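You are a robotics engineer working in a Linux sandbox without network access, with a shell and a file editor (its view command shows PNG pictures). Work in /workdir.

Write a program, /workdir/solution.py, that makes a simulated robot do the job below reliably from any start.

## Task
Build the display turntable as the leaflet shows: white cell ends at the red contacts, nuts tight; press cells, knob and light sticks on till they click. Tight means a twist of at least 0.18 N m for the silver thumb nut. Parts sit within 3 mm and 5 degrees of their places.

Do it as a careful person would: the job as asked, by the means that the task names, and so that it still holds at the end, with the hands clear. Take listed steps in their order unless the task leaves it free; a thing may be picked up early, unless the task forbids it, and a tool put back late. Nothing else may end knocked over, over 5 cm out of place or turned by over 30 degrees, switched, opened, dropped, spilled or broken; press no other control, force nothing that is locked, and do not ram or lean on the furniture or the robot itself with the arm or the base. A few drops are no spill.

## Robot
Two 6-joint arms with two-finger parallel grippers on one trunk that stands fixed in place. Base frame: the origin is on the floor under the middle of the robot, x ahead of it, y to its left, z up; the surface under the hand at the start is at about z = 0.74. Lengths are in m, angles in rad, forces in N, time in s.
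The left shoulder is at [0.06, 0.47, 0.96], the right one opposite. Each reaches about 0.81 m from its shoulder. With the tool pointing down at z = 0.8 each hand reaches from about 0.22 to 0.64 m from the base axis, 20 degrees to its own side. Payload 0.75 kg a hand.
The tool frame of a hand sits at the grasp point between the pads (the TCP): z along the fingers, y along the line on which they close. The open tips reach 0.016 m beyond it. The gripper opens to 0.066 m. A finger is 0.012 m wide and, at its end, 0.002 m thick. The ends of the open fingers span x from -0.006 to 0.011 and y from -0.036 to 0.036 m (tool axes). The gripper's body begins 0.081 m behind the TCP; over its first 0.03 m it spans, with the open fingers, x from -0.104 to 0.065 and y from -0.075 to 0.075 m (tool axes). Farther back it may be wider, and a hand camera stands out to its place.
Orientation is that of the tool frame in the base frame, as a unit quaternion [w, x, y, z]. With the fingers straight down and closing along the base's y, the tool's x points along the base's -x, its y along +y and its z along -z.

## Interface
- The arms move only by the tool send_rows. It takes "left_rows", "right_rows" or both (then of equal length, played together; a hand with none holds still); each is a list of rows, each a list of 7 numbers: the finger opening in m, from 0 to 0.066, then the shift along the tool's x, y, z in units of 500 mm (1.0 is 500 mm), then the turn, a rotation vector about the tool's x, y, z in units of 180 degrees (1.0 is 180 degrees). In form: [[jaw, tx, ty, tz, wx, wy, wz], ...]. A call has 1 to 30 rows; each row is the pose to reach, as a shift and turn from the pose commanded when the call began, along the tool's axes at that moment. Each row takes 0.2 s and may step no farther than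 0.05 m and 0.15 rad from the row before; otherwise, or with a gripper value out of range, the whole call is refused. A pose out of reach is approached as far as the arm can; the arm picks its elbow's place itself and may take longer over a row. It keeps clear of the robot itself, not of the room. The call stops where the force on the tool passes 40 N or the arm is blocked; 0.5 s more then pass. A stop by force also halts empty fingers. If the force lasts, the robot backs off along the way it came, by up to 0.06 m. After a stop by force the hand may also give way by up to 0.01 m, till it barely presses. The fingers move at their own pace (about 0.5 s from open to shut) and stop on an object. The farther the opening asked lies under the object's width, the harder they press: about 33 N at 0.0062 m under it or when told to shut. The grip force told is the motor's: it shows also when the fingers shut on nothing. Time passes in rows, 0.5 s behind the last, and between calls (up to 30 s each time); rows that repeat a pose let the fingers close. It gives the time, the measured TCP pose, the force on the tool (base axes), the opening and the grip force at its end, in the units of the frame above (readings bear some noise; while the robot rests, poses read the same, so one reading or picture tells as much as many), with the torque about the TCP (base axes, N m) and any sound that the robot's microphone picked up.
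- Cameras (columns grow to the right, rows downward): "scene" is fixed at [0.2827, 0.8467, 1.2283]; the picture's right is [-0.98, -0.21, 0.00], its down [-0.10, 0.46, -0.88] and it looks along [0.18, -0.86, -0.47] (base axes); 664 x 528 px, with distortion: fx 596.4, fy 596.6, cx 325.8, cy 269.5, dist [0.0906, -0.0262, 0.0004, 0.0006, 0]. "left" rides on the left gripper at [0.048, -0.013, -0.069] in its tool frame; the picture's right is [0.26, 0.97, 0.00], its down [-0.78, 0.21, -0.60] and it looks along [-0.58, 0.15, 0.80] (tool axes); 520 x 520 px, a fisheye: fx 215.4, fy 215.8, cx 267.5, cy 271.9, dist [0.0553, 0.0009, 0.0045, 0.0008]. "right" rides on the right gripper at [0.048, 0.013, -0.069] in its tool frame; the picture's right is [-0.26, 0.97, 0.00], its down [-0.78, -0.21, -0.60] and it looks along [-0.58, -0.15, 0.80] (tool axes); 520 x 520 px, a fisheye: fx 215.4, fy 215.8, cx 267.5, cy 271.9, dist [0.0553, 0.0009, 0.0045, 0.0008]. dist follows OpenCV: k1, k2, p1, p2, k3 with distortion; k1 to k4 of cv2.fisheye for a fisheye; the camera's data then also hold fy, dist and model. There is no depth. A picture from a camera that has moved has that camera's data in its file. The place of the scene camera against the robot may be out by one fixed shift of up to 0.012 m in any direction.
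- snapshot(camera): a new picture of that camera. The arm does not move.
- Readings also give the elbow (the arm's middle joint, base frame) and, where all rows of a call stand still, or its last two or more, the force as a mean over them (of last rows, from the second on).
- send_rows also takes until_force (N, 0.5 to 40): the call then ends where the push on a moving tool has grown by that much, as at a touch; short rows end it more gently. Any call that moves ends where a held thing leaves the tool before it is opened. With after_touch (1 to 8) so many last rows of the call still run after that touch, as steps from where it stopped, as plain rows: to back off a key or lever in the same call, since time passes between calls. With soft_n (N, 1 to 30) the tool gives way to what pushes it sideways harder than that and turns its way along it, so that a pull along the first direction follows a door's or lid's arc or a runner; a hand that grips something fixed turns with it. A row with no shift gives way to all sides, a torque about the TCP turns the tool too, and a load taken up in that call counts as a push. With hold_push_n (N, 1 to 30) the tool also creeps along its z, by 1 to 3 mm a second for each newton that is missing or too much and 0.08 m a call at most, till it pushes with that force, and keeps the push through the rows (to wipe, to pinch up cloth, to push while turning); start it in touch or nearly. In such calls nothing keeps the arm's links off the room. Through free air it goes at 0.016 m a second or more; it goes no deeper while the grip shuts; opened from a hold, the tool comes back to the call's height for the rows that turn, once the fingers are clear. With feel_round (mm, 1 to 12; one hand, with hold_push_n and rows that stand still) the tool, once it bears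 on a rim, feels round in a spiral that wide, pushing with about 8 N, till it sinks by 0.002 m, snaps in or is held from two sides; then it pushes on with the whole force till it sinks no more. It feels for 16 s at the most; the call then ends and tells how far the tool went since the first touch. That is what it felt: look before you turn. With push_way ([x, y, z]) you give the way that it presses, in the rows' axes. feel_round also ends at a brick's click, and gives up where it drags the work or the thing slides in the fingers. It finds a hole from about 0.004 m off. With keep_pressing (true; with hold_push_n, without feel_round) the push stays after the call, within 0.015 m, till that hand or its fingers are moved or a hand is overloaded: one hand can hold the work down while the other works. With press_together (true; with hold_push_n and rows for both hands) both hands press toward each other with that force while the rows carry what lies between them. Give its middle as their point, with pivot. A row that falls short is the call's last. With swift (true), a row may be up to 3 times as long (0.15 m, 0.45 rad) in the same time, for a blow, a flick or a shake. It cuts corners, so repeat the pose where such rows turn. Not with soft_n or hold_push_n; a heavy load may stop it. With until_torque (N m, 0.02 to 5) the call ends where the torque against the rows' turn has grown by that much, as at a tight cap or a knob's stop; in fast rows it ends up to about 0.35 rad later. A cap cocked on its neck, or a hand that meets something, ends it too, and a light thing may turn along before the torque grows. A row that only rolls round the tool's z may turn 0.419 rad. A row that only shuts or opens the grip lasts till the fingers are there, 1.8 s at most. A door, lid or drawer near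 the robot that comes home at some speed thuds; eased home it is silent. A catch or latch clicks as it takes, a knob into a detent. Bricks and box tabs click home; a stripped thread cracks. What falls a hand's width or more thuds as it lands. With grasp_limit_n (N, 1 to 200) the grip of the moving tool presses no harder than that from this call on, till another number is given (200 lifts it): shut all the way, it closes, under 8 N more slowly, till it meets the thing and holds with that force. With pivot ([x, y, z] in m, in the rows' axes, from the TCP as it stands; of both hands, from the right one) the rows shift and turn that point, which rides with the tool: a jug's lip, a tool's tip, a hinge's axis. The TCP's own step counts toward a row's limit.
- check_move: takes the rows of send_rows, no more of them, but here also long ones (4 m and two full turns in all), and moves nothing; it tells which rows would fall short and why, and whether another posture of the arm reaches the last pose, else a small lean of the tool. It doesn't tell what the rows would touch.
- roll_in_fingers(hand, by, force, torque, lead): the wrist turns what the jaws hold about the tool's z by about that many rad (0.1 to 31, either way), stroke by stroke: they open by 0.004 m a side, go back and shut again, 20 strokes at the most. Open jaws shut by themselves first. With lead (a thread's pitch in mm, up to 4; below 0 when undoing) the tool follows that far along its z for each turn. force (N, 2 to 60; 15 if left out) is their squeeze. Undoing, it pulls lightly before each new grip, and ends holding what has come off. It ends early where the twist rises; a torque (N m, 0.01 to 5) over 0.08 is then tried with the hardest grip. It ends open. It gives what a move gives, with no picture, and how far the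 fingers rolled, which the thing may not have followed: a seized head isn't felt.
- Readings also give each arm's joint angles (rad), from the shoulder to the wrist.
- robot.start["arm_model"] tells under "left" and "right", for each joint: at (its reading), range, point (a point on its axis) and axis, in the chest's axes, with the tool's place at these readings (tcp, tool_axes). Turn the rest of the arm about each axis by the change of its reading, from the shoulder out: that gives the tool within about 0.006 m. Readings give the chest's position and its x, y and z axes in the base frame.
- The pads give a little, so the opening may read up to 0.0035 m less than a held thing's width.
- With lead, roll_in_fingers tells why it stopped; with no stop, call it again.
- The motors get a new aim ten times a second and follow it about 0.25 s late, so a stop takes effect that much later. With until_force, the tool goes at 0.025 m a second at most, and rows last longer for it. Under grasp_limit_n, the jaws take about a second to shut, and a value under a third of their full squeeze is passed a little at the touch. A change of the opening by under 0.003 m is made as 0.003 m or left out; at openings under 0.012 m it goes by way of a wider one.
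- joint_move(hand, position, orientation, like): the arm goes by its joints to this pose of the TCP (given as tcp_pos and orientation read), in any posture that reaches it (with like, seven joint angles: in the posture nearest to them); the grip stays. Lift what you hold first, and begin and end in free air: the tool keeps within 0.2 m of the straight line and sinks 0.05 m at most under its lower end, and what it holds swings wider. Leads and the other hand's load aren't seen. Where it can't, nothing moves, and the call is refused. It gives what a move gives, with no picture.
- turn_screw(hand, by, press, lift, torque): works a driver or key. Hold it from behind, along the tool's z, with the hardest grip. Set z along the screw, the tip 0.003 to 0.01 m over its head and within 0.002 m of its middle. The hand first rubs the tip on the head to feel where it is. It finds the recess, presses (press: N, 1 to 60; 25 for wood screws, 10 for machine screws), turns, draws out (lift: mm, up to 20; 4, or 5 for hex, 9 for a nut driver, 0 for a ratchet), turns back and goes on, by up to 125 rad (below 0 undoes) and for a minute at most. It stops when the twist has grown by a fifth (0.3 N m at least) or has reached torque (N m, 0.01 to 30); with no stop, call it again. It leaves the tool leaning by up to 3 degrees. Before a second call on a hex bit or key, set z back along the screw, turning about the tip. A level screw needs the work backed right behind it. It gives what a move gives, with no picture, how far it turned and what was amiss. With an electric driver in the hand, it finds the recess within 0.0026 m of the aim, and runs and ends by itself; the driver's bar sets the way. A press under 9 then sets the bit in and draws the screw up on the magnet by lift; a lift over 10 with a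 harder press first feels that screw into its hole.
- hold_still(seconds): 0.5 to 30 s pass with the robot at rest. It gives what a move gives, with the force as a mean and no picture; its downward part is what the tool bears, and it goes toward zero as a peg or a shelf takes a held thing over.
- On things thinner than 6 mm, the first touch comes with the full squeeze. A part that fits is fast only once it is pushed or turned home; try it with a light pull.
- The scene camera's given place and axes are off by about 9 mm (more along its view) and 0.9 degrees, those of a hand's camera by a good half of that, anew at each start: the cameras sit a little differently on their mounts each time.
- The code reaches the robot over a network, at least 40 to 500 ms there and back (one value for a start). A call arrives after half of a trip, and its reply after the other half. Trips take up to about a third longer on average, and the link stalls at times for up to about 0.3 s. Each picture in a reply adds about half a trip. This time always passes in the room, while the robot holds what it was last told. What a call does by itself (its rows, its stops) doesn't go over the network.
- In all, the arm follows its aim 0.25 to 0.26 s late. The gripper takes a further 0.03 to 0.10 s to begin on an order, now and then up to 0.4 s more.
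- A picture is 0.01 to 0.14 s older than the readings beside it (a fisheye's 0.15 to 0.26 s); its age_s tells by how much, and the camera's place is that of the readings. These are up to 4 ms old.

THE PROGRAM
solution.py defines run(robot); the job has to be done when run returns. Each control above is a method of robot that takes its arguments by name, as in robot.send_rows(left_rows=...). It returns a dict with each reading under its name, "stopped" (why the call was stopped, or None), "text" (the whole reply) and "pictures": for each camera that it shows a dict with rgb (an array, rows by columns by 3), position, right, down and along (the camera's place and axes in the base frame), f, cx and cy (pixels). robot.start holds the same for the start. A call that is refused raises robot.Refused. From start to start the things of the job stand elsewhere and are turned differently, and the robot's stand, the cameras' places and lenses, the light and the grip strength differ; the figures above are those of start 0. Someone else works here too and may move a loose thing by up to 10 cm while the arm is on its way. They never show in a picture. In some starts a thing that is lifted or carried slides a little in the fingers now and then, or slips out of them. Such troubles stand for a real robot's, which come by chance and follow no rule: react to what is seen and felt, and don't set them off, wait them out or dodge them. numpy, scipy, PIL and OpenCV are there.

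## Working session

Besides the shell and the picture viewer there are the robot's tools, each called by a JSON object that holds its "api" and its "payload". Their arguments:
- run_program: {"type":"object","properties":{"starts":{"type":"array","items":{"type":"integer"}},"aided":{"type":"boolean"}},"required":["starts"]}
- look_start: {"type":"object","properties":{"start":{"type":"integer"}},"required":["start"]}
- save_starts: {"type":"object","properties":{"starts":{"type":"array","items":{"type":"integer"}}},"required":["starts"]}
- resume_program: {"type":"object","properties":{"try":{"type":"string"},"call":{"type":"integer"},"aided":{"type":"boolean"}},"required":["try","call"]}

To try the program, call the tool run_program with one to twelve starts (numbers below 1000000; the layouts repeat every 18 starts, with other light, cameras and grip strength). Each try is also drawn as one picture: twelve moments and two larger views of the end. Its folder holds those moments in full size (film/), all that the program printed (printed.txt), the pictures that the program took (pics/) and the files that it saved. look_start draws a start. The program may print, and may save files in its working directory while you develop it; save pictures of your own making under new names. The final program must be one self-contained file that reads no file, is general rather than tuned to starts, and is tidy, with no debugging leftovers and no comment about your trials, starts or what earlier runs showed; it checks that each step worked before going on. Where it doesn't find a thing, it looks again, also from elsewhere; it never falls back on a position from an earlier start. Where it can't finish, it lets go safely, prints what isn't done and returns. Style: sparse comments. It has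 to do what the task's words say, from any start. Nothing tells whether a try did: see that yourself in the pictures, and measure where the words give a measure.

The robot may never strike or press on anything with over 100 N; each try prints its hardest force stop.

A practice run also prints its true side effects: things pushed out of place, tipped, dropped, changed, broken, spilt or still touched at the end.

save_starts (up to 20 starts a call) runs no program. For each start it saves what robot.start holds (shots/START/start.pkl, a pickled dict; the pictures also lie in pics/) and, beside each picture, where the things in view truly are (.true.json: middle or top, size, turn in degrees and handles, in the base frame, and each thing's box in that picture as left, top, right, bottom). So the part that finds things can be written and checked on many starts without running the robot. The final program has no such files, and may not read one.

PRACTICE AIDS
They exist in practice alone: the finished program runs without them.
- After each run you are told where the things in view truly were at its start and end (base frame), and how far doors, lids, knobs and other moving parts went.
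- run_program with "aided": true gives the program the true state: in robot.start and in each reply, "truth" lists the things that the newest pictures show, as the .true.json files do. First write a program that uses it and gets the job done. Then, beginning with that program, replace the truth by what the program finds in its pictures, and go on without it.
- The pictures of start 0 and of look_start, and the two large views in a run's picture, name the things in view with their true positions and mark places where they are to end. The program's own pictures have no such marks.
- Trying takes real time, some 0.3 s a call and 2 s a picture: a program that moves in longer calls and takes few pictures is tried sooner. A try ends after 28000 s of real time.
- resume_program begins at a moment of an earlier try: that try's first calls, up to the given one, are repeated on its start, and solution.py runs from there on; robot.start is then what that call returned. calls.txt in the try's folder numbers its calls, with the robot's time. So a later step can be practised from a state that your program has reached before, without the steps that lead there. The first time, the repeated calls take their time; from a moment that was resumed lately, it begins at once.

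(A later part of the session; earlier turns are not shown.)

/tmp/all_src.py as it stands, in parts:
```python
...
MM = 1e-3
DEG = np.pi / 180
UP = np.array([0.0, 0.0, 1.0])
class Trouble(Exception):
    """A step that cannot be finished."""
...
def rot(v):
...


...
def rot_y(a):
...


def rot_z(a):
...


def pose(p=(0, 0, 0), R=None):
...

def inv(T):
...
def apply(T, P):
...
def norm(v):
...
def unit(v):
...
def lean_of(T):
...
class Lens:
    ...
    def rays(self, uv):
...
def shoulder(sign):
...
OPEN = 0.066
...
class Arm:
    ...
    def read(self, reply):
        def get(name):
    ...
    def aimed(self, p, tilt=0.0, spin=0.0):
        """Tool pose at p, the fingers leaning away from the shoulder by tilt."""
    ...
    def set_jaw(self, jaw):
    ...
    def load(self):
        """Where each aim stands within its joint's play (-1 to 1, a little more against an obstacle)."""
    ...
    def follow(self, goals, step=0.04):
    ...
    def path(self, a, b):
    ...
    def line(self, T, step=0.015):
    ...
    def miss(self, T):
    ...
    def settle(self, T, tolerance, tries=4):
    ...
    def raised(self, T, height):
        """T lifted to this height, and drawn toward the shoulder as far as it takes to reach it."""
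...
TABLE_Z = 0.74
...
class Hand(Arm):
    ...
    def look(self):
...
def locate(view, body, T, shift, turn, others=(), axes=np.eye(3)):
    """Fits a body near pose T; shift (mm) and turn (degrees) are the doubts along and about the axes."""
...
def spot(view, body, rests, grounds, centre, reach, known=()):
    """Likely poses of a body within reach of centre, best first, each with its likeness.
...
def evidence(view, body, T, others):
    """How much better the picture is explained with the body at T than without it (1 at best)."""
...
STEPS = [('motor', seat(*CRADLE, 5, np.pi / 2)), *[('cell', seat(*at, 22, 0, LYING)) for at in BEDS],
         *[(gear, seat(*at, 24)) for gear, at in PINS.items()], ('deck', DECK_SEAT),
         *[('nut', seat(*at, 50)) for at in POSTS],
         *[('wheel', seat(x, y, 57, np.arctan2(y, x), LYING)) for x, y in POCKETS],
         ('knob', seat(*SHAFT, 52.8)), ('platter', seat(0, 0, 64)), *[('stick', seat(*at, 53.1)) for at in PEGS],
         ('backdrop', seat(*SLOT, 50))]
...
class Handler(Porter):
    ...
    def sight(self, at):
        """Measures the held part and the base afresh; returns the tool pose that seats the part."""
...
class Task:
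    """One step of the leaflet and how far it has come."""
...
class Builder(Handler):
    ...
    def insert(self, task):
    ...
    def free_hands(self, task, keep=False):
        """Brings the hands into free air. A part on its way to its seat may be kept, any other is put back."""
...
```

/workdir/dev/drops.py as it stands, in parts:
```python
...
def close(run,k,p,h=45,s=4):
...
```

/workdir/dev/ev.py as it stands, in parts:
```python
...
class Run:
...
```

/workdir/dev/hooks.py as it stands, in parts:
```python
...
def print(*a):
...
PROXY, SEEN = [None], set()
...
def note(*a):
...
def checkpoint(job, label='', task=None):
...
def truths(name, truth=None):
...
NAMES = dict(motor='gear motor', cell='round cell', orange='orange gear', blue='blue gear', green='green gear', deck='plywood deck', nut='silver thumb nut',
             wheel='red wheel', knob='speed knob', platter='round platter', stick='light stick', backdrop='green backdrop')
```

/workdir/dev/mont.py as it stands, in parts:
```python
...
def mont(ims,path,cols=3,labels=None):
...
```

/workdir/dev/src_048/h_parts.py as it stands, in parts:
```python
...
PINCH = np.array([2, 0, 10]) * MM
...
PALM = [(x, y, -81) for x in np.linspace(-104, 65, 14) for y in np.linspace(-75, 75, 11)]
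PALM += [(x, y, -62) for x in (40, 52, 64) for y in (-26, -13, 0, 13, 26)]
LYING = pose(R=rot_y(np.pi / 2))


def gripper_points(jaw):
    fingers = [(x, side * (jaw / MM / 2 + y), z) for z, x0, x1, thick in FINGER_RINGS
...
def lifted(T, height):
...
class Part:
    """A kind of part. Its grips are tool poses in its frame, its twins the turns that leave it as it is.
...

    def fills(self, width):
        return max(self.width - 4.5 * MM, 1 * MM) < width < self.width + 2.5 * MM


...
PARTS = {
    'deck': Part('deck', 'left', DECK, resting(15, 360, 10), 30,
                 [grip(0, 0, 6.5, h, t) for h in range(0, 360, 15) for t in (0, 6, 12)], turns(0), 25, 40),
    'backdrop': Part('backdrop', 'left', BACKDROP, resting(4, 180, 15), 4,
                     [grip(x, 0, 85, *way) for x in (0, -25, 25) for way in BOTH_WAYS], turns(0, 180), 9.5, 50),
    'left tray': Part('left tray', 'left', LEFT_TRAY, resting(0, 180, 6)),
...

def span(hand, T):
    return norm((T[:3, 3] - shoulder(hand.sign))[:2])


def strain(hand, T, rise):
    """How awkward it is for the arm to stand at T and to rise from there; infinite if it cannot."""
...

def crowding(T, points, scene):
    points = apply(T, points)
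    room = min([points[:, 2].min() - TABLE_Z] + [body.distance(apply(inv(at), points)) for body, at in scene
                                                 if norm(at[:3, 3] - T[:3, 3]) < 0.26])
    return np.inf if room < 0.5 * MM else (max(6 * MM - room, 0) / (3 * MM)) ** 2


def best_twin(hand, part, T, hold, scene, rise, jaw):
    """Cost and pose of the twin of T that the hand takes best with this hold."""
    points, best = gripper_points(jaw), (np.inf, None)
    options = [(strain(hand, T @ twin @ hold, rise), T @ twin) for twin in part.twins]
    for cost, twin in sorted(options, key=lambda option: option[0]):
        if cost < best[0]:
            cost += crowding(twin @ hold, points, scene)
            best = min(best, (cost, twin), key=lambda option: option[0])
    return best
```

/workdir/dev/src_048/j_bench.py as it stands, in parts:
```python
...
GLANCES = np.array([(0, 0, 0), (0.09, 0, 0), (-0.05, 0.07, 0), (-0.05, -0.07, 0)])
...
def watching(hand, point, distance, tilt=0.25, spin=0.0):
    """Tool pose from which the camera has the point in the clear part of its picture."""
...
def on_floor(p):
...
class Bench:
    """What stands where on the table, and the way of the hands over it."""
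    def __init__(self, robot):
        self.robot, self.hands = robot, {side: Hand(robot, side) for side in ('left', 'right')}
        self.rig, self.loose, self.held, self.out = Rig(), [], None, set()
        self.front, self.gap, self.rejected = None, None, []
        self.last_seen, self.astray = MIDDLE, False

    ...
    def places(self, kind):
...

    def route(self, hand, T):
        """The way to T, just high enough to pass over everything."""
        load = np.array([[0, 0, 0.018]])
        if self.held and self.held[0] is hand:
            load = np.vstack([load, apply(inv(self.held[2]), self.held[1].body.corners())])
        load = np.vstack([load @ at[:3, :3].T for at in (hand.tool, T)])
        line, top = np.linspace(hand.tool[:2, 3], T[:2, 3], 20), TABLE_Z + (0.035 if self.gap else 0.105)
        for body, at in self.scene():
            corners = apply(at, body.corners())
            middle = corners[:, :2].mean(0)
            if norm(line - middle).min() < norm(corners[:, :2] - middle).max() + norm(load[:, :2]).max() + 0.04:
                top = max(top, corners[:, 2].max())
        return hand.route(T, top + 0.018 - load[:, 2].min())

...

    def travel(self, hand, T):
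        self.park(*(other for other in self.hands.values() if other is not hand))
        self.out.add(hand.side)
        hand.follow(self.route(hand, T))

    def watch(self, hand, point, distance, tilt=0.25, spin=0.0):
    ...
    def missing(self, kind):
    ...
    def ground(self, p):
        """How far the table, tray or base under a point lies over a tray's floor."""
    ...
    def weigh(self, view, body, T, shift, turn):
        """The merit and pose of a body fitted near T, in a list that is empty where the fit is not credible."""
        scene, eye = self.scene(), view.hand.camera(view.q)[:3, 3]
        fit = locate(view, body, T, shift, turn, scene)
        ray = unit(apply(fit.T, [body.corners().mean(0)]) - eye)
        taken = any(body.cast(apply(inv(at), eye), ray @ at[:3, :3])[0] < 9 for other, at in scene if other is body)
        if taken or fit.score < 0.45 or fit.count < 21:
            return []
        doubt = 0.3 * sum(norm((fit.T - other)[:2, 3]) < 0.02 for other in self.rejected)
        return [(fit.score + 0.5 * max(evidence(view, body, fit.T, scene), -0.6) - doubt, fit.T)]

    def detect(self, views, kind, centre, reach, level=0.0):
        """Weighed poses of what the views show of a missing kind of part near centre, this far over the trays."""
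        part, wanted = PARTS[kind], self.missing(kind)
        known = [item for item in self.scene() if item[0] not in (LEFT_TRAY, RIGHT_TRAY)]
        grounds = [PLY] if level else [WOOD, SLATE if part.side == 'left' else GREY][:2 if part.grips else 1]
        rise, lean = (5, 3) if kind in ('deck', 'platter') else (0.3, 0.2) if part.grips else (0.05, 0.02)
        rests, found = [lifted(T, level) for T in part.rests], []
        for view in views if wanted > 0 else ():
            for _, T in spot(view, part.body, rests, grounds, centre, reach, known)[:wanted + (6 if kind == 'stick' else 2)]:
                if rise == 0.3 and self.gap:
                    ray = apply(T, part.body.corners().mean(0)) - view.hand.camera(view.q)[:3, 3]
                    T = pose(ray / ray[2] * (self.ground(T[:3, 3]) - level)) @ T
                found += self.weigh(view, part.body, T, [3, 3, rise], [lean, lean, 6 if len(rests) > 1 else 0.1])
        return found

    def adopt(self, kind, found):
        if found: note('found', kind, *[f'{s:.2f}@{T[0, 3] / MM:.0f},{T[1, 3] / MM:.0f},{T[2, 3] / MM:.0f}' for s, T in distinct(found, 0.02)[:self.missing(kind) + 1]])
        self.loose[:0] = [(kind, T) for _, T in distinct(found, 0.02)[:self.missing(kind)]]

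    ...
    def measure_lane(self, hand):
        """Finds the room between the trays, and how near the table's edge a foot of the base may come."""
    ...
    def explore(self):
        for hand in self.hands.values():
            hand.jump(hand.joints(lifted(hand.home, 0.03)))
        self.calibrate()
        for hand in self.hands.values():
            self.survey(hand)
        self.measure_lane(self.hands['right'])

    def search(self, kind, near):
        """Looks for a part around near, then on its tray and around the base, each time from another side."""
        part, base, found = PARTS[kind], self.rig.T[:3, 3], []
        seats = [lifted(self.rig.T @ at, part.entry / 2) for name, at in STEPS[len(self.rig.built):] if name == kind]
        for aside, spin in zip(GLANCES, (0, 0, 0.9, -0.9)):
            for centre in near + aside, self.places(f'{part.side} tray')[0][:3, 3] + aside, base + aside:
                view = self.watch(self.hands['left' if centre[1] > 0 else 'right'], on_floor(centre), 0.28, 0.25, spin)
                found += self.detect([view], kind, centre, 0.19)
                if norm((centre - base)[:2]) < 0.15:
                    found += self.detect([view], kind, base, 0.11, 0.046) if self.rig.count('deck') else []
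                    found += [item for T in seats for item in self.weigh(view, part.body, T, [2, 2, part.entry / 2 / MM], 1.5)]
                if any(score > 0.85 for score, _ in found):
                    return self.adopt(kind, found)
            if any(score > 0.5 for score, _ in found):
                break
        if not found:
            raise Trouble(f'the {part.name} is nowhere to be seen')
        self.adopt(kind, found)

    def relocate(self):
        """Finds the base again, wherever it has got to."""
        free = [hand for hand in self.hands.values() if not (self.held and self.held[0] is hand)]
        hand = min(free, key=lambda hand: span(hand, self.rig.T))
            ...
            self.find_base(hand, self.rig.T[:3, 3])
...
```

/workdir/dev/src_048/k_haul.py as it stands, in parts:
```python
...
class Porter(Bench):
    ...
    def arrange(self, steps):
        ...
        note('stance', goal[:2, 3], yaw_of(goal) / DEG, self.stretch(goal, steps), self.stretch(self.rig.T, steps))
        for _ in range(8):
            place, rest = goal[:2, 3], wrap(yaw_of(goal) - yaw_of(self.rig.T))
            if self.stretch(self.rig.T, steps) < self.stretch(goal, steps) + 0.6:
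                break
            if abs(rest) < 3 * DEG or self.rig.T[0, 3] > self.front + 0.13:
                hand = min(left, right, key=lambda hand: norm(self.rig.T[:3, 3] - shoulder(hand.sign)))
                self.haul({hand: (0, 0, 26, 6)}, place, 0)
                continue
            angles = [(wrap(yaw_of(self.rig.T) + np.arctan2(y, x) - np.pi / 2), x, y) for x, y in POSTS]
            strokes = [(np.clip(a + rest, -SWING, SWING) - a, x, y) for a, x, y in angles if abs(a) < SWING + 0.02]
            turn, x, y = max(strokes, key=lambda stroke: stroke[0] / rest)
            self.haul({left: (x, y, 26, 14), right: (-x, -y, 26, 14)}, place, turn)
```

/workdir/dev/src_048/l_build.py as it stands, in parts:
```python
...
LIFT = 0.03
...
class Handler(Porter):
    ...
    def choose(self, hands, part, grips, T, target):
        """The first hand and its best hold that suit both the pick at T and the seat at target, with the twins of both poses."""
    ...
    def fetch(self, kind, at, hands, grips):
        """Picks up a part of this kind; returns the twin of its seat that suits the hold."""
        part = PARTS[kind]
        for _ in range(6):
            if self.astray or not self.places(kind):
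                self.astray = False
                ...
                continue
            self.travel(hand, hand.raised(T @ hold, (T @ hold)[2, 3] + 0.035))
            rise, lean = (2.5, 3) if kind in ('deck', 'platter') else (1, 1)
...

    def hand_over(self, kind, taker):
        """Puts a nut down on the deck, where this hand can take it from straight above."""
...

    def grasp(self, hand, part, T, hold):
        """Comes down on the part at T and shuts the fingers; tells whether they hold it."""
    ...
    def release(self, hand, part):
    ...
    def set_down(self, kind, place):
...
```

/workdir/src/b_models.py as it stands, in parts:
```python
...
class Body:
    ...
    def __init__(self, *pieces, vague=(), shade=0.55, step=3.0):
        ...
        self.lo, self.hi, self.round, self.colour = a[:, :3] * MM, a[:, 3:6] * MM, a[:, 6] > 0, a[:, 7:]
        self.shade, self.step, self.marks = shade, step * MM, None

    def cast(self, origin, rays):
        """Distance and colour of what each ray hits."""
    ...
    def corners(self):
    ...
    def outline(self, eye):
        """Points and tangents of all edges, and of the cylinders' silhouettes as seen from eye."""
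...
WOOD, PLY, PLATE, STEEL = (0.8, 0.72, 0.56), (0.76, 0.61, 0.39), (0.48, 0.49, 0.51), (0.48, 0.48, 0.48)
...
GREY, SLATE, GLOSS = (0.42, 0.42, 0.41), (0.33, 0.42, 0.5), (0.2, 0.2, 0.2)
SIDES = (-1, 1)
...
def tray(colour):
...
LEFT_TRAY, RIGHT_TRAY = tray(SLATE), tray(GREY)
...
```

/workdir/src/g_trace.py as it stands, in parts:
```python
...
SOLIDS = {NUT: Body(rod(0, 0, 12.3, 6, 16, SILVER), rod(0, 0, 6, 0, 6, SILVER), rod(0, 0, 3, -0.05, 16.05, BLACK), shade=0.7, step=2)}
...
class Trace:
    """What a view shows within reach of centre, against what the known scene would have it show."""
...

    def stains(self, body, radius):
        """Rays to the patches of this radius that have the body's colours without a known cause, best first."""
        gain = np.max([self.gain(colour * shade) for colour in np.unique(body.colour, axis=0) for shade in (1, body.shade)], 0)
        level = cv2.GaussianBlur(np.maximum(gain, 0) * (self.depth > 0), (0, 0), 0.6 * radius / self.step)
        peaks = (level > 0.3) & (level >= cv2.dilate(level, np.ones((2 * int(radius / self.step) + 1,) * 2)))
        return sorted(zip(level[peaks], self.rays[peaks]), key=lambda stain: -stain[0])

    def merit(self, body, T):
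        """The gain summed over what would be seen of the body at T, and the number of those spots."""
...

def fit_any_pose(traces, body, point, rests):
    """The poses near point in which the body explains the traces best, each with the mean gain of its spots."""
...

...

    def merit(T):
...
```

View /workdir/dev/m1.png

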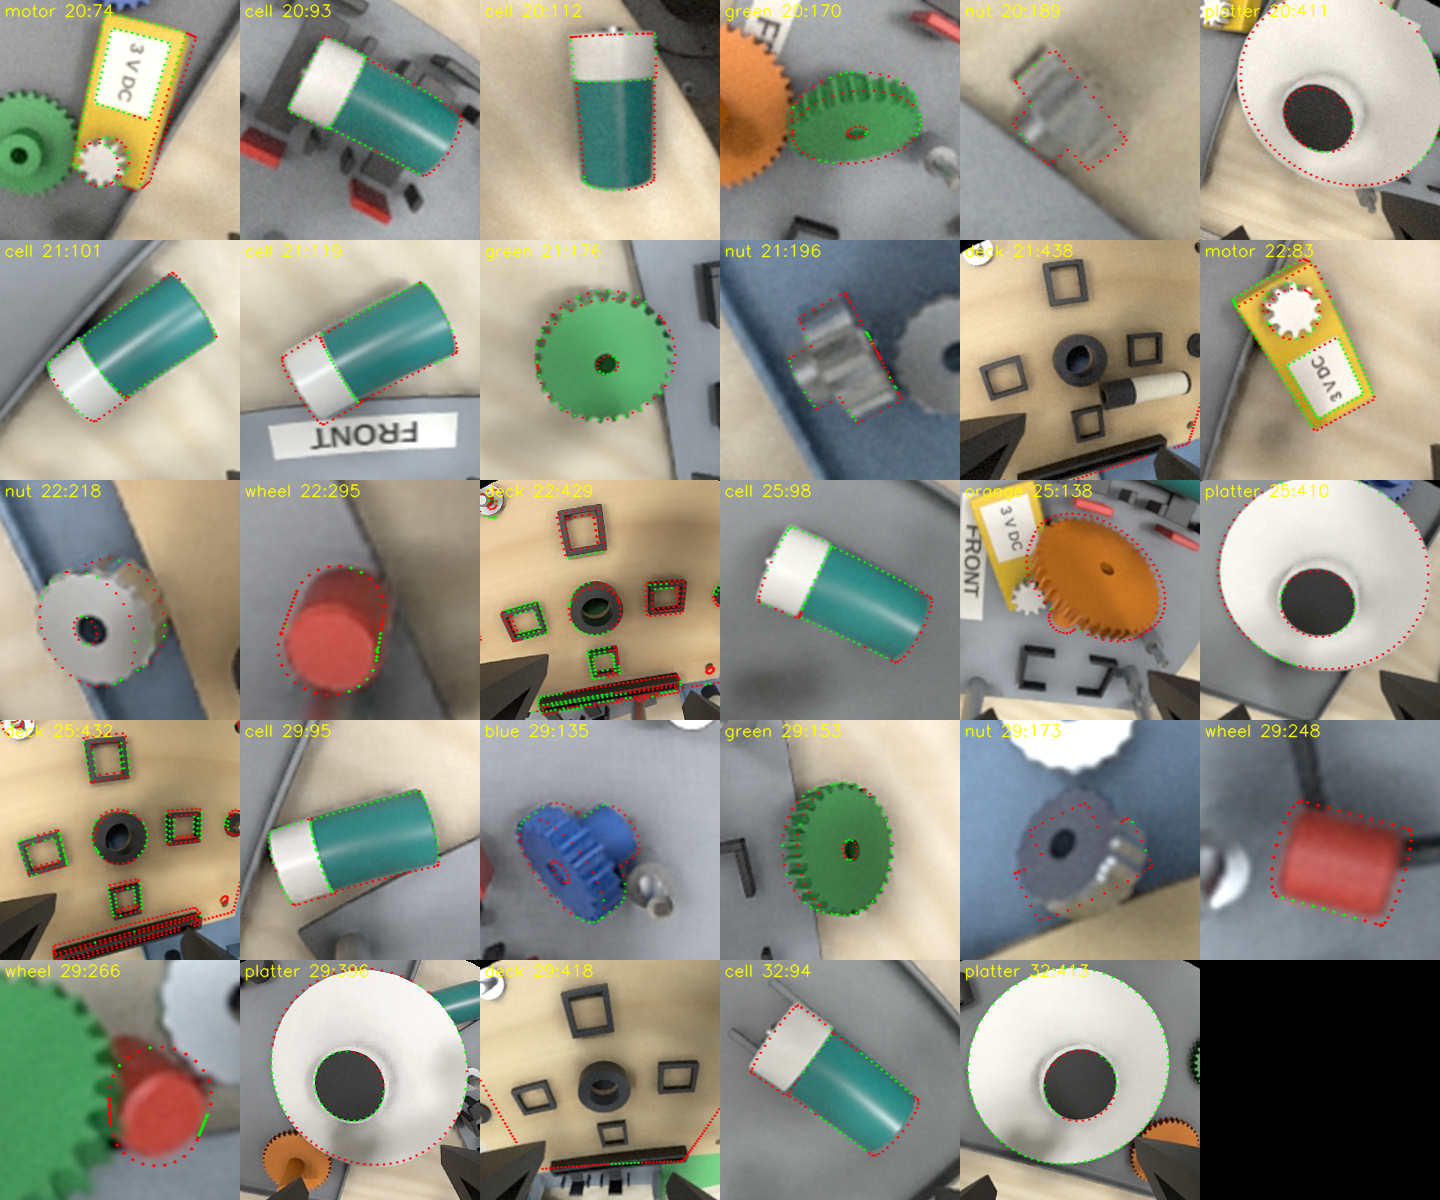

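```bash
cd /workdir; cat dev/ed.py; python3 - <<'E'
import sys; sys.path.insert(0,'dev')
def sub(p,a,b):
    p='src/'+p; s=open(p).read(); assert s.count(a)==1,(p,a,s.count(a)); open(p,'w').write(s.replace(a,b))
def cut(p,a,b,new):
    p='src/'+p; s=open(p).read(); i=s.index(a); j=s.index(b,i) if b else len(s); open(p,'w').write(s[:i]+new+s[j:])
cut('g_trace.py','def fit_any_pose',None,'''def crossing(eyes, rays):
    """The point nearest to these lines of sight."""
    across = [np.eye(3) - np.outer(ray, ray) for ray in rays]
    return np.linalg.solve(sum(across), sum(A @ eye for A, eye in zip(across, eyes)))


def likely_poses(traces, body, point, rests):
    """Poses near point, far apart in tilt at first, in which the body explains the traces best. Large things do not turn over."""
    rng = np.random.default_rng(0)

    def placed(x, R):
        R = rot(x[3:] / body.size) @ R
        return pose(point + x[:3] - R @ body.middle, R)

    def loss(x, R):
        return -sum(trace.merit(body, placed(x, R))[0] for trace in traces)

    turns = [T[:3, :3] for T in rests] + list(Rotation.random(150, 0).as_matrix()) * bool(body.size < 0.06)
    starts, axis = [], 2 if body.size < 0.06 else 0
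    for R in sorted(turns, key=lambda R: loss(np.zeros(6), R)):
        if len(starts) < 6 and all(R[:, axis] @ other[:, axis] < 0.75 for other in starts):
            starts.append(R)
    for R in starts:
        mean, spread = np.zeros(6), np.eye(6) * 0.2 * body.size
        for _ in range(9):
            x = mean + rng.standard_normal((50, 6)) @ spread.T
            best = x[np.argsort([loss(v, R) for v in x])[:8]]
            spread = np.linalg.cholesky(0.6 * (best - mean).T @ (best - mean) / 8 + 0.2 * spread @ spread.T)
            mean = best[:5].mean(0)
        yield placed(mean, R)
''')
sub('g_trace.py','''    def stains(self, body, radius):
        """Rays to the patches of this radius that have the body's colours without a known cause, best first."""
''','''    def stains(self, body):
        """Rays to the patches that have the body's colours without a known cause, best first, with the scene's depth."""
        radius = np.median(np.ptp(body.corners(), axis=0)) / 2
''')
sub('g_trace.py',"        return sorted(zip(level[peaks], self.rays[peaks]), key=lambda stain: -stain[0])","        return sorted(zip(level[peaks], self.rays[peaks], self.depth[peaks]), key=lambda stain: -stain[0])")
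sub('g_trace.py',"peaks = (level > 0.3) & (level","peaks = (level > 0.35) & (self.depth > 0) & (level")
sub('b_models.py',"        self.shade, self.step, self.marks = shade, step * MM, None\n","        self.shade, self.step, self.marks = shade, step * MM, None\n        self.middle, self.size = self.corners().mean(0), norm(np.ptp(self.corners(), axis=0)) / 2\n")
sub('h_parts.py','''    def fills(self, width):
''','''    def tilt(self, T):
        """How far the part at T is from lying as it should."""
        return abs(lean_of(T) - lean_of(self.rests[0]))

    def levelled(self, T):
        """T turned about the part's middle until it lies as it should."""
        R = rot(unit(np.cross(T[:3, 2], UP)) * (lean_of(T) - lean_of(self.rests[0]))) @ T[:3, :3]
        return pose(apply(T, self.body.middle) - R @ self.body.middle, R)

    def fills(self, width):
''')
sub('h_parts.py','''def span(hand, T):
''','''def crosswise(kind, z, width, headings=range(0, 360, 10)):
    """A kind of part as it is taken when it has tumbled: across its body at the height z (mm), from any side."""
    part = PARTS[kind]
    return Part(part.name, part.side, SOLIDS.get(part.body, part.body), part.rests, width,
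                [pose([0, 0, z * MM], rot_z(a * DEG)) for a in headings])


TUMBLED = {'motor': [crosswise('motor', 7.5, 28, (0, 180)), crosswise('motor', 7.5, 58, (90, 270))],
           'cell': [crosswise('cell', z, 25) for z in (0, -15, 15)],
           'orange': [crosswise('orange', 26, 16), crosswise('orange', 3.5, 59)],
           'blue': [crosswise('blue', 3.5, 30), crosswise('blue', 14, 16)],
           'green': [crosswise('green', 3.5, 42), crosswise('green', 14, 16)],
           'nut': [crosswise('nut', 11, 25)], 'wheel': [crosswise('wheel', 0, 14)], 'knob': [crosswise('knob', 8, 20)],
           'stick': [crosswise('stick', z, 16) for z in (32, 48)]}


def span(hand, T):
''')
sub('h_parts.py','''def crowding(T, points, scene):
    points = apply(T, points)
    room = min([points[:, 2].min() - TABLE_Z] + [body.distance(apply(inv(at), points)) for body, at in scene
                                                 if norm(at[:3, 3] - T[:3, 3]) < 0.26])
    return np.inf if room < 0.5 * MM else (max(6 * MM - room, 0) / (3 * MM)) ** 2
''','''def clearance(T, points, scene):
    points = apply(T, points)
    return min([points[:, 2].min() - TABLE_Z] + [body.distance(apply(inv(at), points)) for body, at in scene
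                                                 if norm(at[:3, 3] - T[:3, 3]) < 0.26])


def crowding(T, points, scene):
    room = clearance(T, points, scene)
    return np.inf if room < 0.5 * MM else (max(6 * MM - room, 0) / (3 * MM)) ** 2


def cheapest(options, surcharge):
    """Of options that begin with their cost, the cheapest once the surcharge is added, or None."""
    least, best = np.inf, None
    for option in sorted(options, key=lambda option: option[0]):
        if option[0] < least and (cost := option[0] + surcharge(*option[1:])) < least:
            least, best = cost, option[1:]
    return least, best
''')
cut('h_parts.py','    points, best = gripper_points(jaw)',None,'''    points = gripper_points(jaw)
    options = [(strain(hand, T @ twin @ hold, rise), T @ twin) for twin in part.twins]
    cost, best = cheapest(options, lambda twin: crowding(twin @ hold, points, scene))
    return cost, best and best[0]
''')
cut('j_bench.py','    def search(self','    def relocate','''    def rest(self, part, T):
        """The pose near T in which the part lies level, and on the floor where that is close."""
        T = part.levelled(T)
        gap = T[2, 3] - part.rests[0][2, 3] - self.ground(T[:3, 3])
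        return lifted(T, -gap * (abs(gap) < 5 * MM))

    def inspect(self, kind, point):
        """Looks closely from two sides at what may be the part; returns the merit and pose of each way in which it may lie."""
        part, scene, hand = PARTS[kind], self.scene(), min(self.hands.values(), key=lambda hand: span(hand, pose(point)))
        body, across, views = SOLIDS.get(part.body, part.body), unit(np.cross(UP, point - shoulder(hand.sign))), []
        for side in SIDES:
            aim, distance = point + side * (0.045 + body.size / 4) * across, 0.15 + body.size
            while clearance(watching(hand, aim, distance, 0.1), gripper_points(OPEN), scene) < 0.02:
                distance += 0.02
            views.append(self.watch(hand, aim, distance, 0.1))
        traces = [Trace(view, scene, point, 1.5 * body.size + 0.02, body.size / 12) for view in views]
        stains = [trace.stains(body) for trace in traces]
        if not all(stains):
            return []
        point = crossing([trace.eye for trace in traces], [found[0][1] for found in stains])
        return self.judge(part, body, views, point)

    def judge(self, part, body, views, point):
        scene, found = self.scene(), []
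        traces = [Trace(view, scene, point, 1.6 * body.size, body.size / 16) for view in views]
        poses = list(likely_poses(traces, body, point, part.rests))
        most = max(sum(trace.merit(body, T)[0] for trace in traces) for T in poses)
        trials = [(T, 1.5, 4, 0) for T in poses] + [(self.rest(part, T), [2, 2, 0.5], [0.3, 0.3, 4], 0.1) for T in poses if part.tilt(T) < 0.6]
        for T, shift, turn, bonus in trials:
            edges = 0
            for view in views:
                fit = locate(view, body, T, shift, turn, scene)
                T, edges = fit.T if fit.score > 0.4 else T, edges + fit.score / 2
            gain, count = np.sum([trace.merit(body, T) for trace in traces], 0)
            afloat = max(abs(clearance(T, body.outline(UP)[0], scene)) - 3 * MM, 0) / 0.03
            doubt = 0.3 * sum(norm((T - other)[:2, 3]) < 0.02 for other in self.rejected)
            if gain > 0.45 * count > 0:
                found.append((gain / most - 1 + edges + bonus - afloat * (body.size < 0.06) - doubt, part.rolled(T)))
                note('    pose', found[-1][0], apply(T, body.middle) / MM, lean_of(T) / DEG, 'gain', gain / most, gain / count, 'edges', edges, bonus, afloat)
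        return found

    def search(self, kind, near):
        """Looks for a part around near, then on its tray and around the base, each time from another side."""
        part, base, found, seen = PARTS[kind], self.rig.T[:3, 3], [], []
        body = SOLIDS.get(part.body, part.body)
        for aside, spin in zip(GLANCES, (0, 0, 0.9, -0.9)):
            for centre in near + aside, self.places(f'{part.side} tray')[0][:3, 3] + aside, base + aside:
                view = self.watch(self.hands['left' if centre[1] > 0 else 'right'], on_floor(centre), 0.3, 0.25, spin)
                trace = Trace(view, self.scene(), lifted(pose(on_floor(centre)), 0.015)[:3, 3], 0.22, 2 * MM)
                for level, ray, depth in trace.stains(body)[:2]:
                    point = trace.eye + ray * (depth - min(body.size / 2, 0.015))
                    if depth < 9 and all(norm(point - other) > body.size for other in seen):
                        note('  stain', kind, level, point / MM)
                        seen.append(point)
                        found += self.inspect(kind, point)
                    if any(merit > 0.55 for merit, _ in found):
                        return self.adopt(kind, found)
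            if any(merit > 0.2 for merit, _ in found):
                break
        if not found:
            raise Trouble(f'the {part.name} is nowhere to be seen')
        self.adopt(kind, found)

''')
sub('h_parts.py','''    def fills(self, width):
''','''    def rolled(self, T):
        """T turned about the part's axis so that a lying part has its x downward, as its grips expect."""
        return T @ pose(R=rot_z(np.arctan2(-T[2, 1], -T[2, 0]) * (self.rests[0][2, 2] < 0.5)))

    def fills(self, width):
''')
sub('j_bench.py','''        doubt = 0.3 * sum(norm((fit.T - other)[:2, 3]) < 0.02 for other in self.rejected)
        return [(fit.score + 0.5 * max(evidence(view, body, fit.T, scene), -0.6) - doubt, fit.T)]''','''        return [(fit.score + 0.5 * max(evidence(view, body, fit.T, scene), -0.6), fit.T)]''')
cut('j_bench.py','    def detect(','    def adopt','''    def detect(self, views, kind, centre, reach):
        """Weighed poses of what the views show of a missing kind of part that lies as it was laid out near centre."""
        part, wanted, found = PARTS[kind], self.missing(kind), []
        known = [item for item in self.scene() if item[0] not in (LEFT_TRAY, RIGHT_TRAY)]
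        grounds = [WOOD, SLATE if part.side == 'left' else GREY][:2 if part.grips else 1]
        rise, lean = (5, 3) if kind in ('deck', 'platter') else (0.3, 0.2) if part.grips else (0.05, 0.02)
        for view in views if wanted > 0 else ():
            for _, T in spot(view, part.body, part.rests, grounds, centre, reach, known)[:wanted + (6 if kind == 'stick' else 2)]:
                found += self.weigh(view, part.body, T, [3, 3, rise], [lean, lean, 6 if len(part.rests) > 1 else 0.1])
        return found

''')
E
grep -n "rests\[0\]\|def ground" -A0 src/*.py
```

```text
def sub(f,a,b,n=1):
    s=open('/workdir/src/'+f).read()
    assert s.count(a)>=1,(f,a)
    assert n==0 or s.count(a)==n,(f,a,s.count(a))
    open('/workdir/src/'+f,'w').write(s.replace(a,b))
def cut(f,a,b,new):
    s=open('/workdir/src/'+f).read()
    i=s.index(a); j=s.index(b,i) if b else len(s)
    open('/workdir/src/'+f,'w').write(s[:i]+new+s[j:])
src/g_spot.py:53:    camera, corners = view.hand.camera(view.q), apply(rests[0], body.corners())
--
src/h_parts.py:59:        return abs(lean_of(T) - lean_of(self.rests[0]))
--
src/h_parts.py:63:        R = rot(unit(np.cross(T[:3, 2], UP)) * (lean_of(T) - lean_of(self.rests[0]))) @ T[:3, :3]
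--
src/h_parts.py:68:        return T @ pose(R=rot_z(np.arctan2(-T[2, 1], -T[2, 0]) * (self.rests[0][2, 2] < 0.5)))
--
src/j_bench.py:115:    def ground(self, p):
--
src/j_bench.py:190:        gap = T[2, 3] - part.rests[0][2, 3] - self.ground(T[:3, 3])
```

```bash
cd /workdir; ls runs/044_start2 | grep -v state_ | head; ls runs/044_start2/film; python3 - <<'E'
from PIL import Image
import glob
f=sorted(glob.glob('runs/044_start2/film/*'))
print([ (x.split('/')[-1],Image.open(x).size) for x in f[-3:]])
E
cd dev; cat > a_tmp.py <<'E'
from ev import *
R=Run('044_start2'); ks=sorted(R.V)
ims=[]
for side,rng in (('left',(0.2,0.5)),('right',(-0.5,-0.15))):
    c=[k for k in ks if R.V[k]['side']==side and rng[0]<R.V[k]['cam'][1,3]<rng[1]]
    for k in (c[-1],c[-2]): ims.append(bright(R.view(k)[0].rgb)); print(k)
mont(ims,'/workdir/dev/m1.png',2)
E
python3 a_tmp.py
```

```text
calls.txt
end.pkl
film
film.png
log.pkl
moves.pkl
notes.txt
pics
printed.txt
solution.py
00_0s.png
01_59s.png
02_98s.png
03_168s.png
04_236s.png
05_361s.png
06_500s.png
07_724s.png
08_849s.png
09_1051s.png
10_1232s.png
11_1499s.png
[('09_1051s.png', (640, 400)), ('10_1232s.png', (640, 400)), ('11_1499s.png', (640, 400))]
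913
885
789
769
```

View /workdir/dev/m1.png

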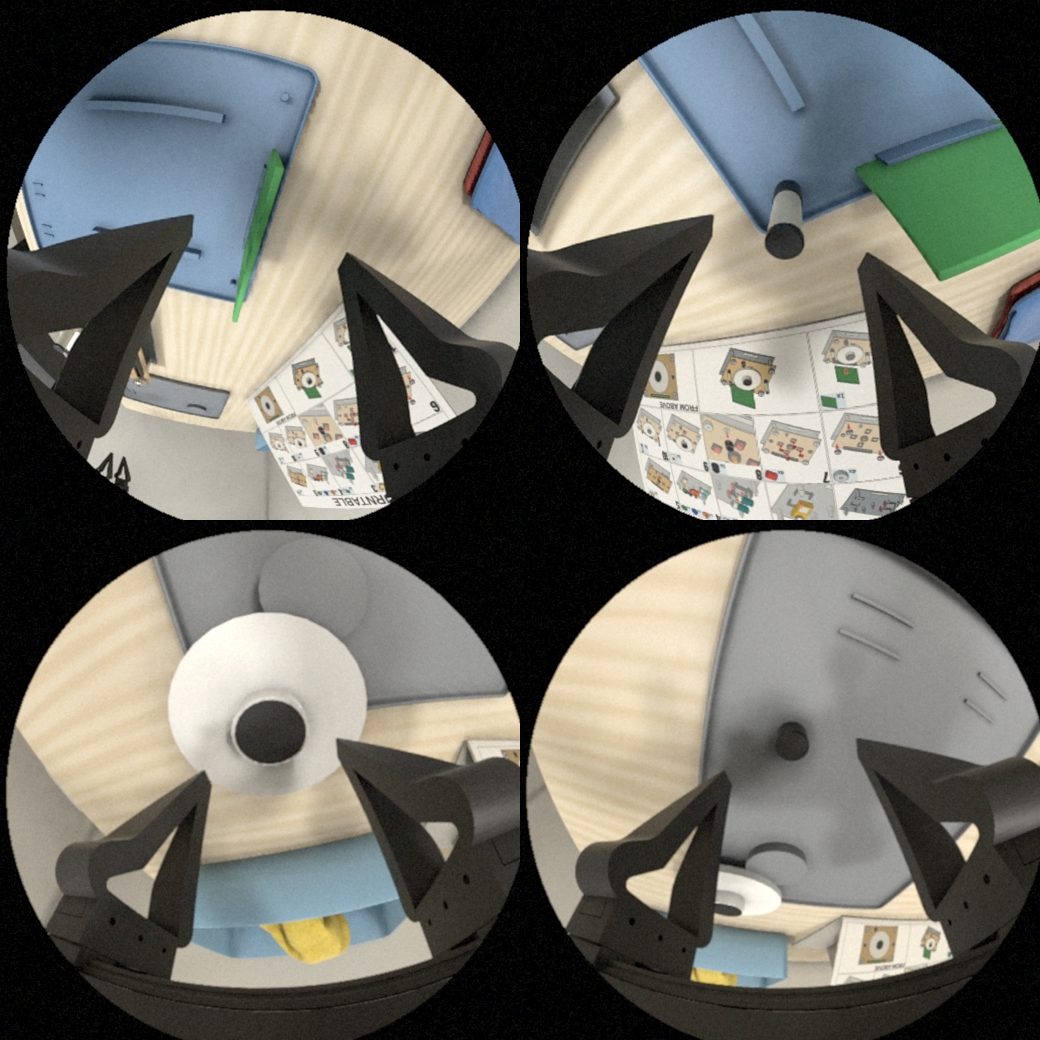

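```bash
cd /workdir; python3 - <<'E'
import sys; sys.path.insert(0,'dev')
from ed import *
sub('h_parts.py',"'wheel': [crosswise('wheel', 0, 14)]","'wheel': [crosswise('wheel', z, 14) for z in (-3, 3)]")
sub('h_parts.py',"headings=range(0, 360, 10)","headings=range(0, 360, 12)")
sub('h_parts.py','''def cheapest(options''','''def leaning(side, tilt):
    """Tool orientation that closes along side, with the fingers tilted out of their steepest way down."""
    down = unit(side * side[2] - UP)
    return np.array([np.cross(side, down), side, down]).T @ rot_y(-tilt)


def headroom(T):
    """How far the tool at T could sink before its palm met the low fittings of a tray."""
    return apply(T, np.array(PALM) * MM)[:, 2].min() - TABLE_Z - 0.019


def landings(part, hold):
    """Costs and tool poses of putting a held part down on a tray's floor over the origin."""
    rim, tips = part.body.outline(UP)[0], gripper_points(0)[:24]
    for tilt in LEANS:
        T = pose(R=leaning(np.array([0, 1, 0]), tilt)) @ inv(hold)
        T = pose([*-apply(T, part.body.middle)[:2], TRAY_Z + 1.5 * MM - apply(T, rim)[:, 2].min()]) @ T
        drop = max(0, TRAY_Z + 2 * MM - apply(T @ hold, tips)[:, 2].min(), -headroom(T @ hold))
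        yield (part.tilt(T) / (0.1 if part.tall else 0.3)) ** 2 + (drop / (4 * MM)) ** 2 + 2 * tilt ** 2, lifted(T @ hold, drop)


def cheapest(options''')
sub('h_parts.py',"LYING = pose(R=rot_y(np.pi / 2))\n","LYING = pose(R=rot_y(np.pi / 2))\nLEANS = np.arange(-42, 64, 7) * DEG\nTRAY_Z = TABLE_Z + 4 * MM\n")
sub('j_bench.py',"self.front, self.gap, self.rejected = None, None, []","self.front, self.gap, self.flats, self.rejected = None, None, [], []")
sub('j_bench.py',"        self.measure_lane(self.hands['right'])\n","        self.flats = [T[:3, 3] * [1, 1, 0] for kind, T in self.loose if kind in ('motor', 'orange', 'blue', 'green', 'knob', 'nut')]\n        self.measure_lane(self.hands['right'])\n")
sub('j_bench.py','''    def route(self, hand, T):
        """The way to T, just high enough to pass over everything."""''','''    def route(self, hand, T, height=0.0):
        """The way to T, at this height or just high enough to pass over everything."""''')
sub('j_bench.py',"return hand.route(T, top + 0.018 - load[:, 2].min())","return hand.route(T, max(top + 0.018 - load[:, 2].min(), height))")
sub('j_bench.py',"    def travel(self, hand, T):","    def travel(self, hand, T, height=0.0):")
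sub('j_bench.py',"        hand.follow(self.route(hand, T))\n","        hand.follow(self.route(hand, T, height), 0.025 if self.held else 0.04)\n")
cut('l_build.py','        for _ in range(6):\n            if self.astray','            self.travel(hand, hand.raised(T @ hold, (T @ hold)[2, 3] + 0.035))','''        for _ in range(8):
            if self.astray or not self.places(kind):
                self.astray = False
                self.search(kind, self.last_seen)
            if part.tilt(self.places(kind)[0]) > 8 * DEG and self.set_right(kind, self.places(kind)[0]):
                continue
            for guess in self.places(kind):
                hand, hold, T, goal = self.choose(hands, part, grips, guess, self.rig.T @ at)
                if hand:
                    break
            if not hand:
                note('no hold', part.name, guess[:3, 3] / MM)
                if len(hands) == 1:
                    self.hand_over(kind, hands[0])
                elif not self.set_right(kind, guess):
                    self.forget(guess)
                    self.rejected.append(guess)
                continue
            self.forget(guess)
''')
sub('l_build.py','''    def hand_over(self''','''    def pinch(self, kind, T):
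        """The hand, kind of hold and tool pose with which a tumbled part is best taken and turned, or None."""
        options, scene = [], [item for item in self.scene() if item[1] is not T]
        for part in TUMBLED.get(kind, ()):
            for frame in (T @ across for across in part.grips if abs((T @ across)[2, 1]) < 0.4):
                for R, back in ((leaning(frame[:3, 1], tilt), back) for tilt in LEANS for back in (0, 3.5)):
                    tool = pose(frame[:3, 3] - R @ (PINCH + back * MM * UP), R)
                    options += [(0.3 * strain(hand, tool, 0.03) + back / 3, hand, part, tool) for hand in self.hands.values() if headroom(tool) > 0]

        def surcharge(hand, part, tool):
            points = gripper_points(min(part.ajar + 0.005, OPEN))
            room = max(crowding(lifted(tool, height), points, [*scene, (part.body, T)]) for height in (0, 0.012, 0.03))
            return room + (room < np.inf and min(cost for cost, _ in landings(part, inv(T) @ tool)))

        return cheapest(options, surcharge)[1]

    def landing(self):
        """The tool pose that puts the held part down on a flat, free place, as near to lying right as the wrist allows."""
        (hand, part, hold), scene = self.held, self.scene()
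        flats = [p for p in self.flats if all(norm((p - T[:3, 3])[:2]) > 0.035 for kind, T in self.loose if PARTS[kind].grips)]
        options = [(cost + 0.3 * strain(hand, T, 0.03) + 5 * ((p[1] > 0) != (part.side == 'left')), T) for cost, tool in landings(part, hold)
                   for p in flats for twin in ROUND for T in [pose(p) @ twin @ tool]]
        points = np.vstack([gripper_points(part.ajar), apply(inv(hold), part.body.outline(UP)[0])])
        best = cheapest(options, lambda T: crowding(lifted(T, 4 * MM), points, scene))[1]
        if not best:
            raise Trouble(f'there is no room for the {part.name}')
        return best[0]

    def set_right(self, kind, T):
        """Takes a part that has tumbled or is hemmed in across its body and puts it down anew; tells whether there was a way."""
        best, high = self.pinch(kind, T), TABLE_Z + 0.15
        if not best:
            return False
        hand, part, tool = best
        hold = inv(T) @ tool
        self.forget(T)
        self.travel(hand, hand.raised(tool, tool[2, 3] + 0.035), high)
        found = locate(hand.look(), part.body, T, 2.5, 3, self.scene())
        note('pinch', part.name, hand.side, 'tilt', lean_of(T) / DEG, 'lean', np.arccos(-tool[2, 2]) / DEG, tool[:3, :3][2], part.width / MM, found.score, (found.T - T)[:3, 3] / MM)
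        T = pose(apply(found.T, part.body.middle) - apply(T, part.body.middle)) @ T if found.score > 0.45 else T
        if self.grasp(hand, part, T, hold):
            self.source = kind, T
            hand.rise(LIFT)
            tool = self.landing()
            note('landing', tool[:3, 3] / MM, 'lean', np.arccos(-tool[2, 2]) / DEG, 'left', part.tilt(tool @ inv(self.held[2])) / DEG)
            self.travel(hand, lifted(tool, 0.025), high)
            hand.settle(lifted(tool, 0.012), 1 * MM, 3)
            hand.line(tool, 0.005)
            note('  landed', hand.miss(tool) / MM, hand.force)
            self.last_seen = tool[:3, 3]
            self.release(hand, part)
        hand.rise(high - hand.tool[2, 3])
        return True

    def hand_over(self''')
sub('j_bench.py','''    def route(self''','''    def forget(self, T):
        """Strikes the part at T from the list, so that it is looked for unless it is taken."""
        self.loose = [item for item in self.loose if item[1] is not T]
        self.last_seen, self.astray = T[:3, 3], True

    def route(self''')
E
sed -n '/def fetch/,/def pinch/p' src/l_build.py; cat > dev/x11.py <<'E'


def main(robot):
    """drops parts and lets the program fetch them again"""
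    job = Builder(PROXY[0])
    job.explore(); checkpoint(job, 'explored')
    rng = np.random.default_rng(int(abs(robot.start['left_tcp_pos'][0]) * 1e5))
    for kind in ORDER:
        at = next(a for k, a in STEPS if k == kind)
        part = PARTS[kind]; hand = job.hands[part.side]; task = Task(kind, at)
        if not job.places(kind): continue
        note('#### case', kind)
        try:
            job.astray = False
            home = job.places(kind)[0]; own = inv(job.rig.T) @ home
            job.fetch(kind, own, [hand, hand], part.grips)
            home = job.source[1]; hold = job.held[2]
            # a drop with the hand leaning, for many awkward falls
            p = home[:3, 3] + rng.uniform(0.15, 0.9) * (job.rig.T[:3, 3] - home[:3, 3]) + [0.02, 0, 0]
            T = hand.aimed(np.r_[p[:2], TABLE_Z + 0.085], 0.1, 0) @ pose(R=rot(np.r_[rng.uniform(-1, 1, 2) * (0.55 if kind not in ('deck', 'platter') else 0), 0]))
            job.travel(hand, hand.raised(T, 0))
            hand.set_jaw(hand.width + 0.01)
        except Trouble as e:
            note('   trouble', e)
        try:
            job.free_hands(task)
            checkpoint(job, 'dropped')
            job.fetch(kind, own, [hand, job.hands['left' if part.side == 'right' else 'right']], part.grips)
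            job.set_down(kind, job.rig.T @ own @ inv(own) @ inv(job.rig.T) @ (home if kind in ('cell', 'motor', 'wheel', 'deck') else pose(home[:3, 3], job.held[0].aimed(home[:3, 3])[:3, :3] @ inv(job.held[2])[:3, :3] @ np.eye(3)) if False else best_twin(job.held[0], part, home, job.held[2], job.scene(), 0.02, part.ajar)[1]))
            note('#### RECOVERED', kind)
        except Exception as e:
            note('#### FAILED', kind, repr(e)[:200])
            if not isinstance(e, Trouble): print(traceback.format_exc()[-700:])
            try: job.free_hands(task)
            except Trouble: pass
        checkpoint(job, 'case done')


ORDER = ['cell', 'green', 'blue', 'nut', 'wheel', 'knob', 'stick', 'orange', 'motor']
E
python3 - <<'E'
import re
s=open('/workdir/dev/x11.py').read()
i=s.index("            job.set_down(kind, job.rig.T @ own"); j=s.index("\n",i)
s=s[:i]+"""            note('#### HELD', kind)
            place = best_twin(job.held[0], part, home, job.held[2], job.scene(), 0.02, part.ajar)[1]
            job.set_down(kind, job.source[1] if place is None else place)"""+s[j:]
open('/workdir/dev/x11.py','w').write(s)
E
cat >> dev/hooks.py <<'E'


_adopt = Bench.adopt


def _dev_adopt(self, kind, found):
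    _adopt(self, kind, found)
    if self.front and found:
        T = max(found, key=lambda f: f[0])[1]; c = apply(T, PARTS[kind].body.middle)
        ts = sorted(truths(NAMES[kind]), key=lambda t: norm(np.array(t['centre']) - c))
        note('ADOPT', kind, c / MM, 'tilt', lean_of(T) / DEG, *(('true off', (c - ts[0]['centre']) / MM, 'tilt', ts[0]['tilt']) if ts else ()))


Bench.adopt = _dev_adopt
E
dev/mk.sh dev/x11.py
```

```text
    def fetch(self, kind, at, hands, grips):
        """Picks up a part of this kind; returns the twin of its seat that suits the hold."""
        part = PARTS[kind]
        for _ in range(8):
            if self.astray or not self.places(kind):
                self.astray = False
                self.search(kind, self.last_seen)
            if part.tilt(self.places(kind)[0]) > 8 * DEG and self.set_right(kind, self.places(kind)[0]):
                continue
            for guess in self.places(kind):
                hand, hold, T, goal = self.choose(hands, part, grips, guess, self.rig.T @ at)
                if hand:
                    break
            if not hand:
                note('no hold', part.name, guess[:3, 3] / MM)
                if len(hands) == 1:
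                    self.hand_over(kind, hands[0])
                elif not self.set_right(kind, guess):
                    self.forget(guess)
                    self.rejected.append(guess)
                continue
            self.forget(guess)
            self.travel(hand, hand.raised(T @ hold, (T @ hold)[2, 3] + 0.035))
            rise, lean = (2.5, 3) if kind in ('deck', 'platter') else (1, 1)
            found = locate(hand.look(), part.body, T, [4, 4, rise], [lean, lean, 5 if len(part.rests) > 1 else 0.1], self.scene())
            note('pick', part.name, found.score, found.count, (found.T - T)[:3, 3] / MM, 'lean', np.arccos(-(T @ hold)[2, 2]) / DEG, hand.side)
            if found.score < 0.4:
                self.rejected.append(guess)
            elif self.grasp(hand, part, found.T, hold):
                self.source, self.astray = (kind, found.T), False
                hand.rise(LIFT)
                return inv(self.rig.T) @ goal
        raise Trouble(f'the {part.name} cannot be picked up')

    def pinch(self, kind, T):
```

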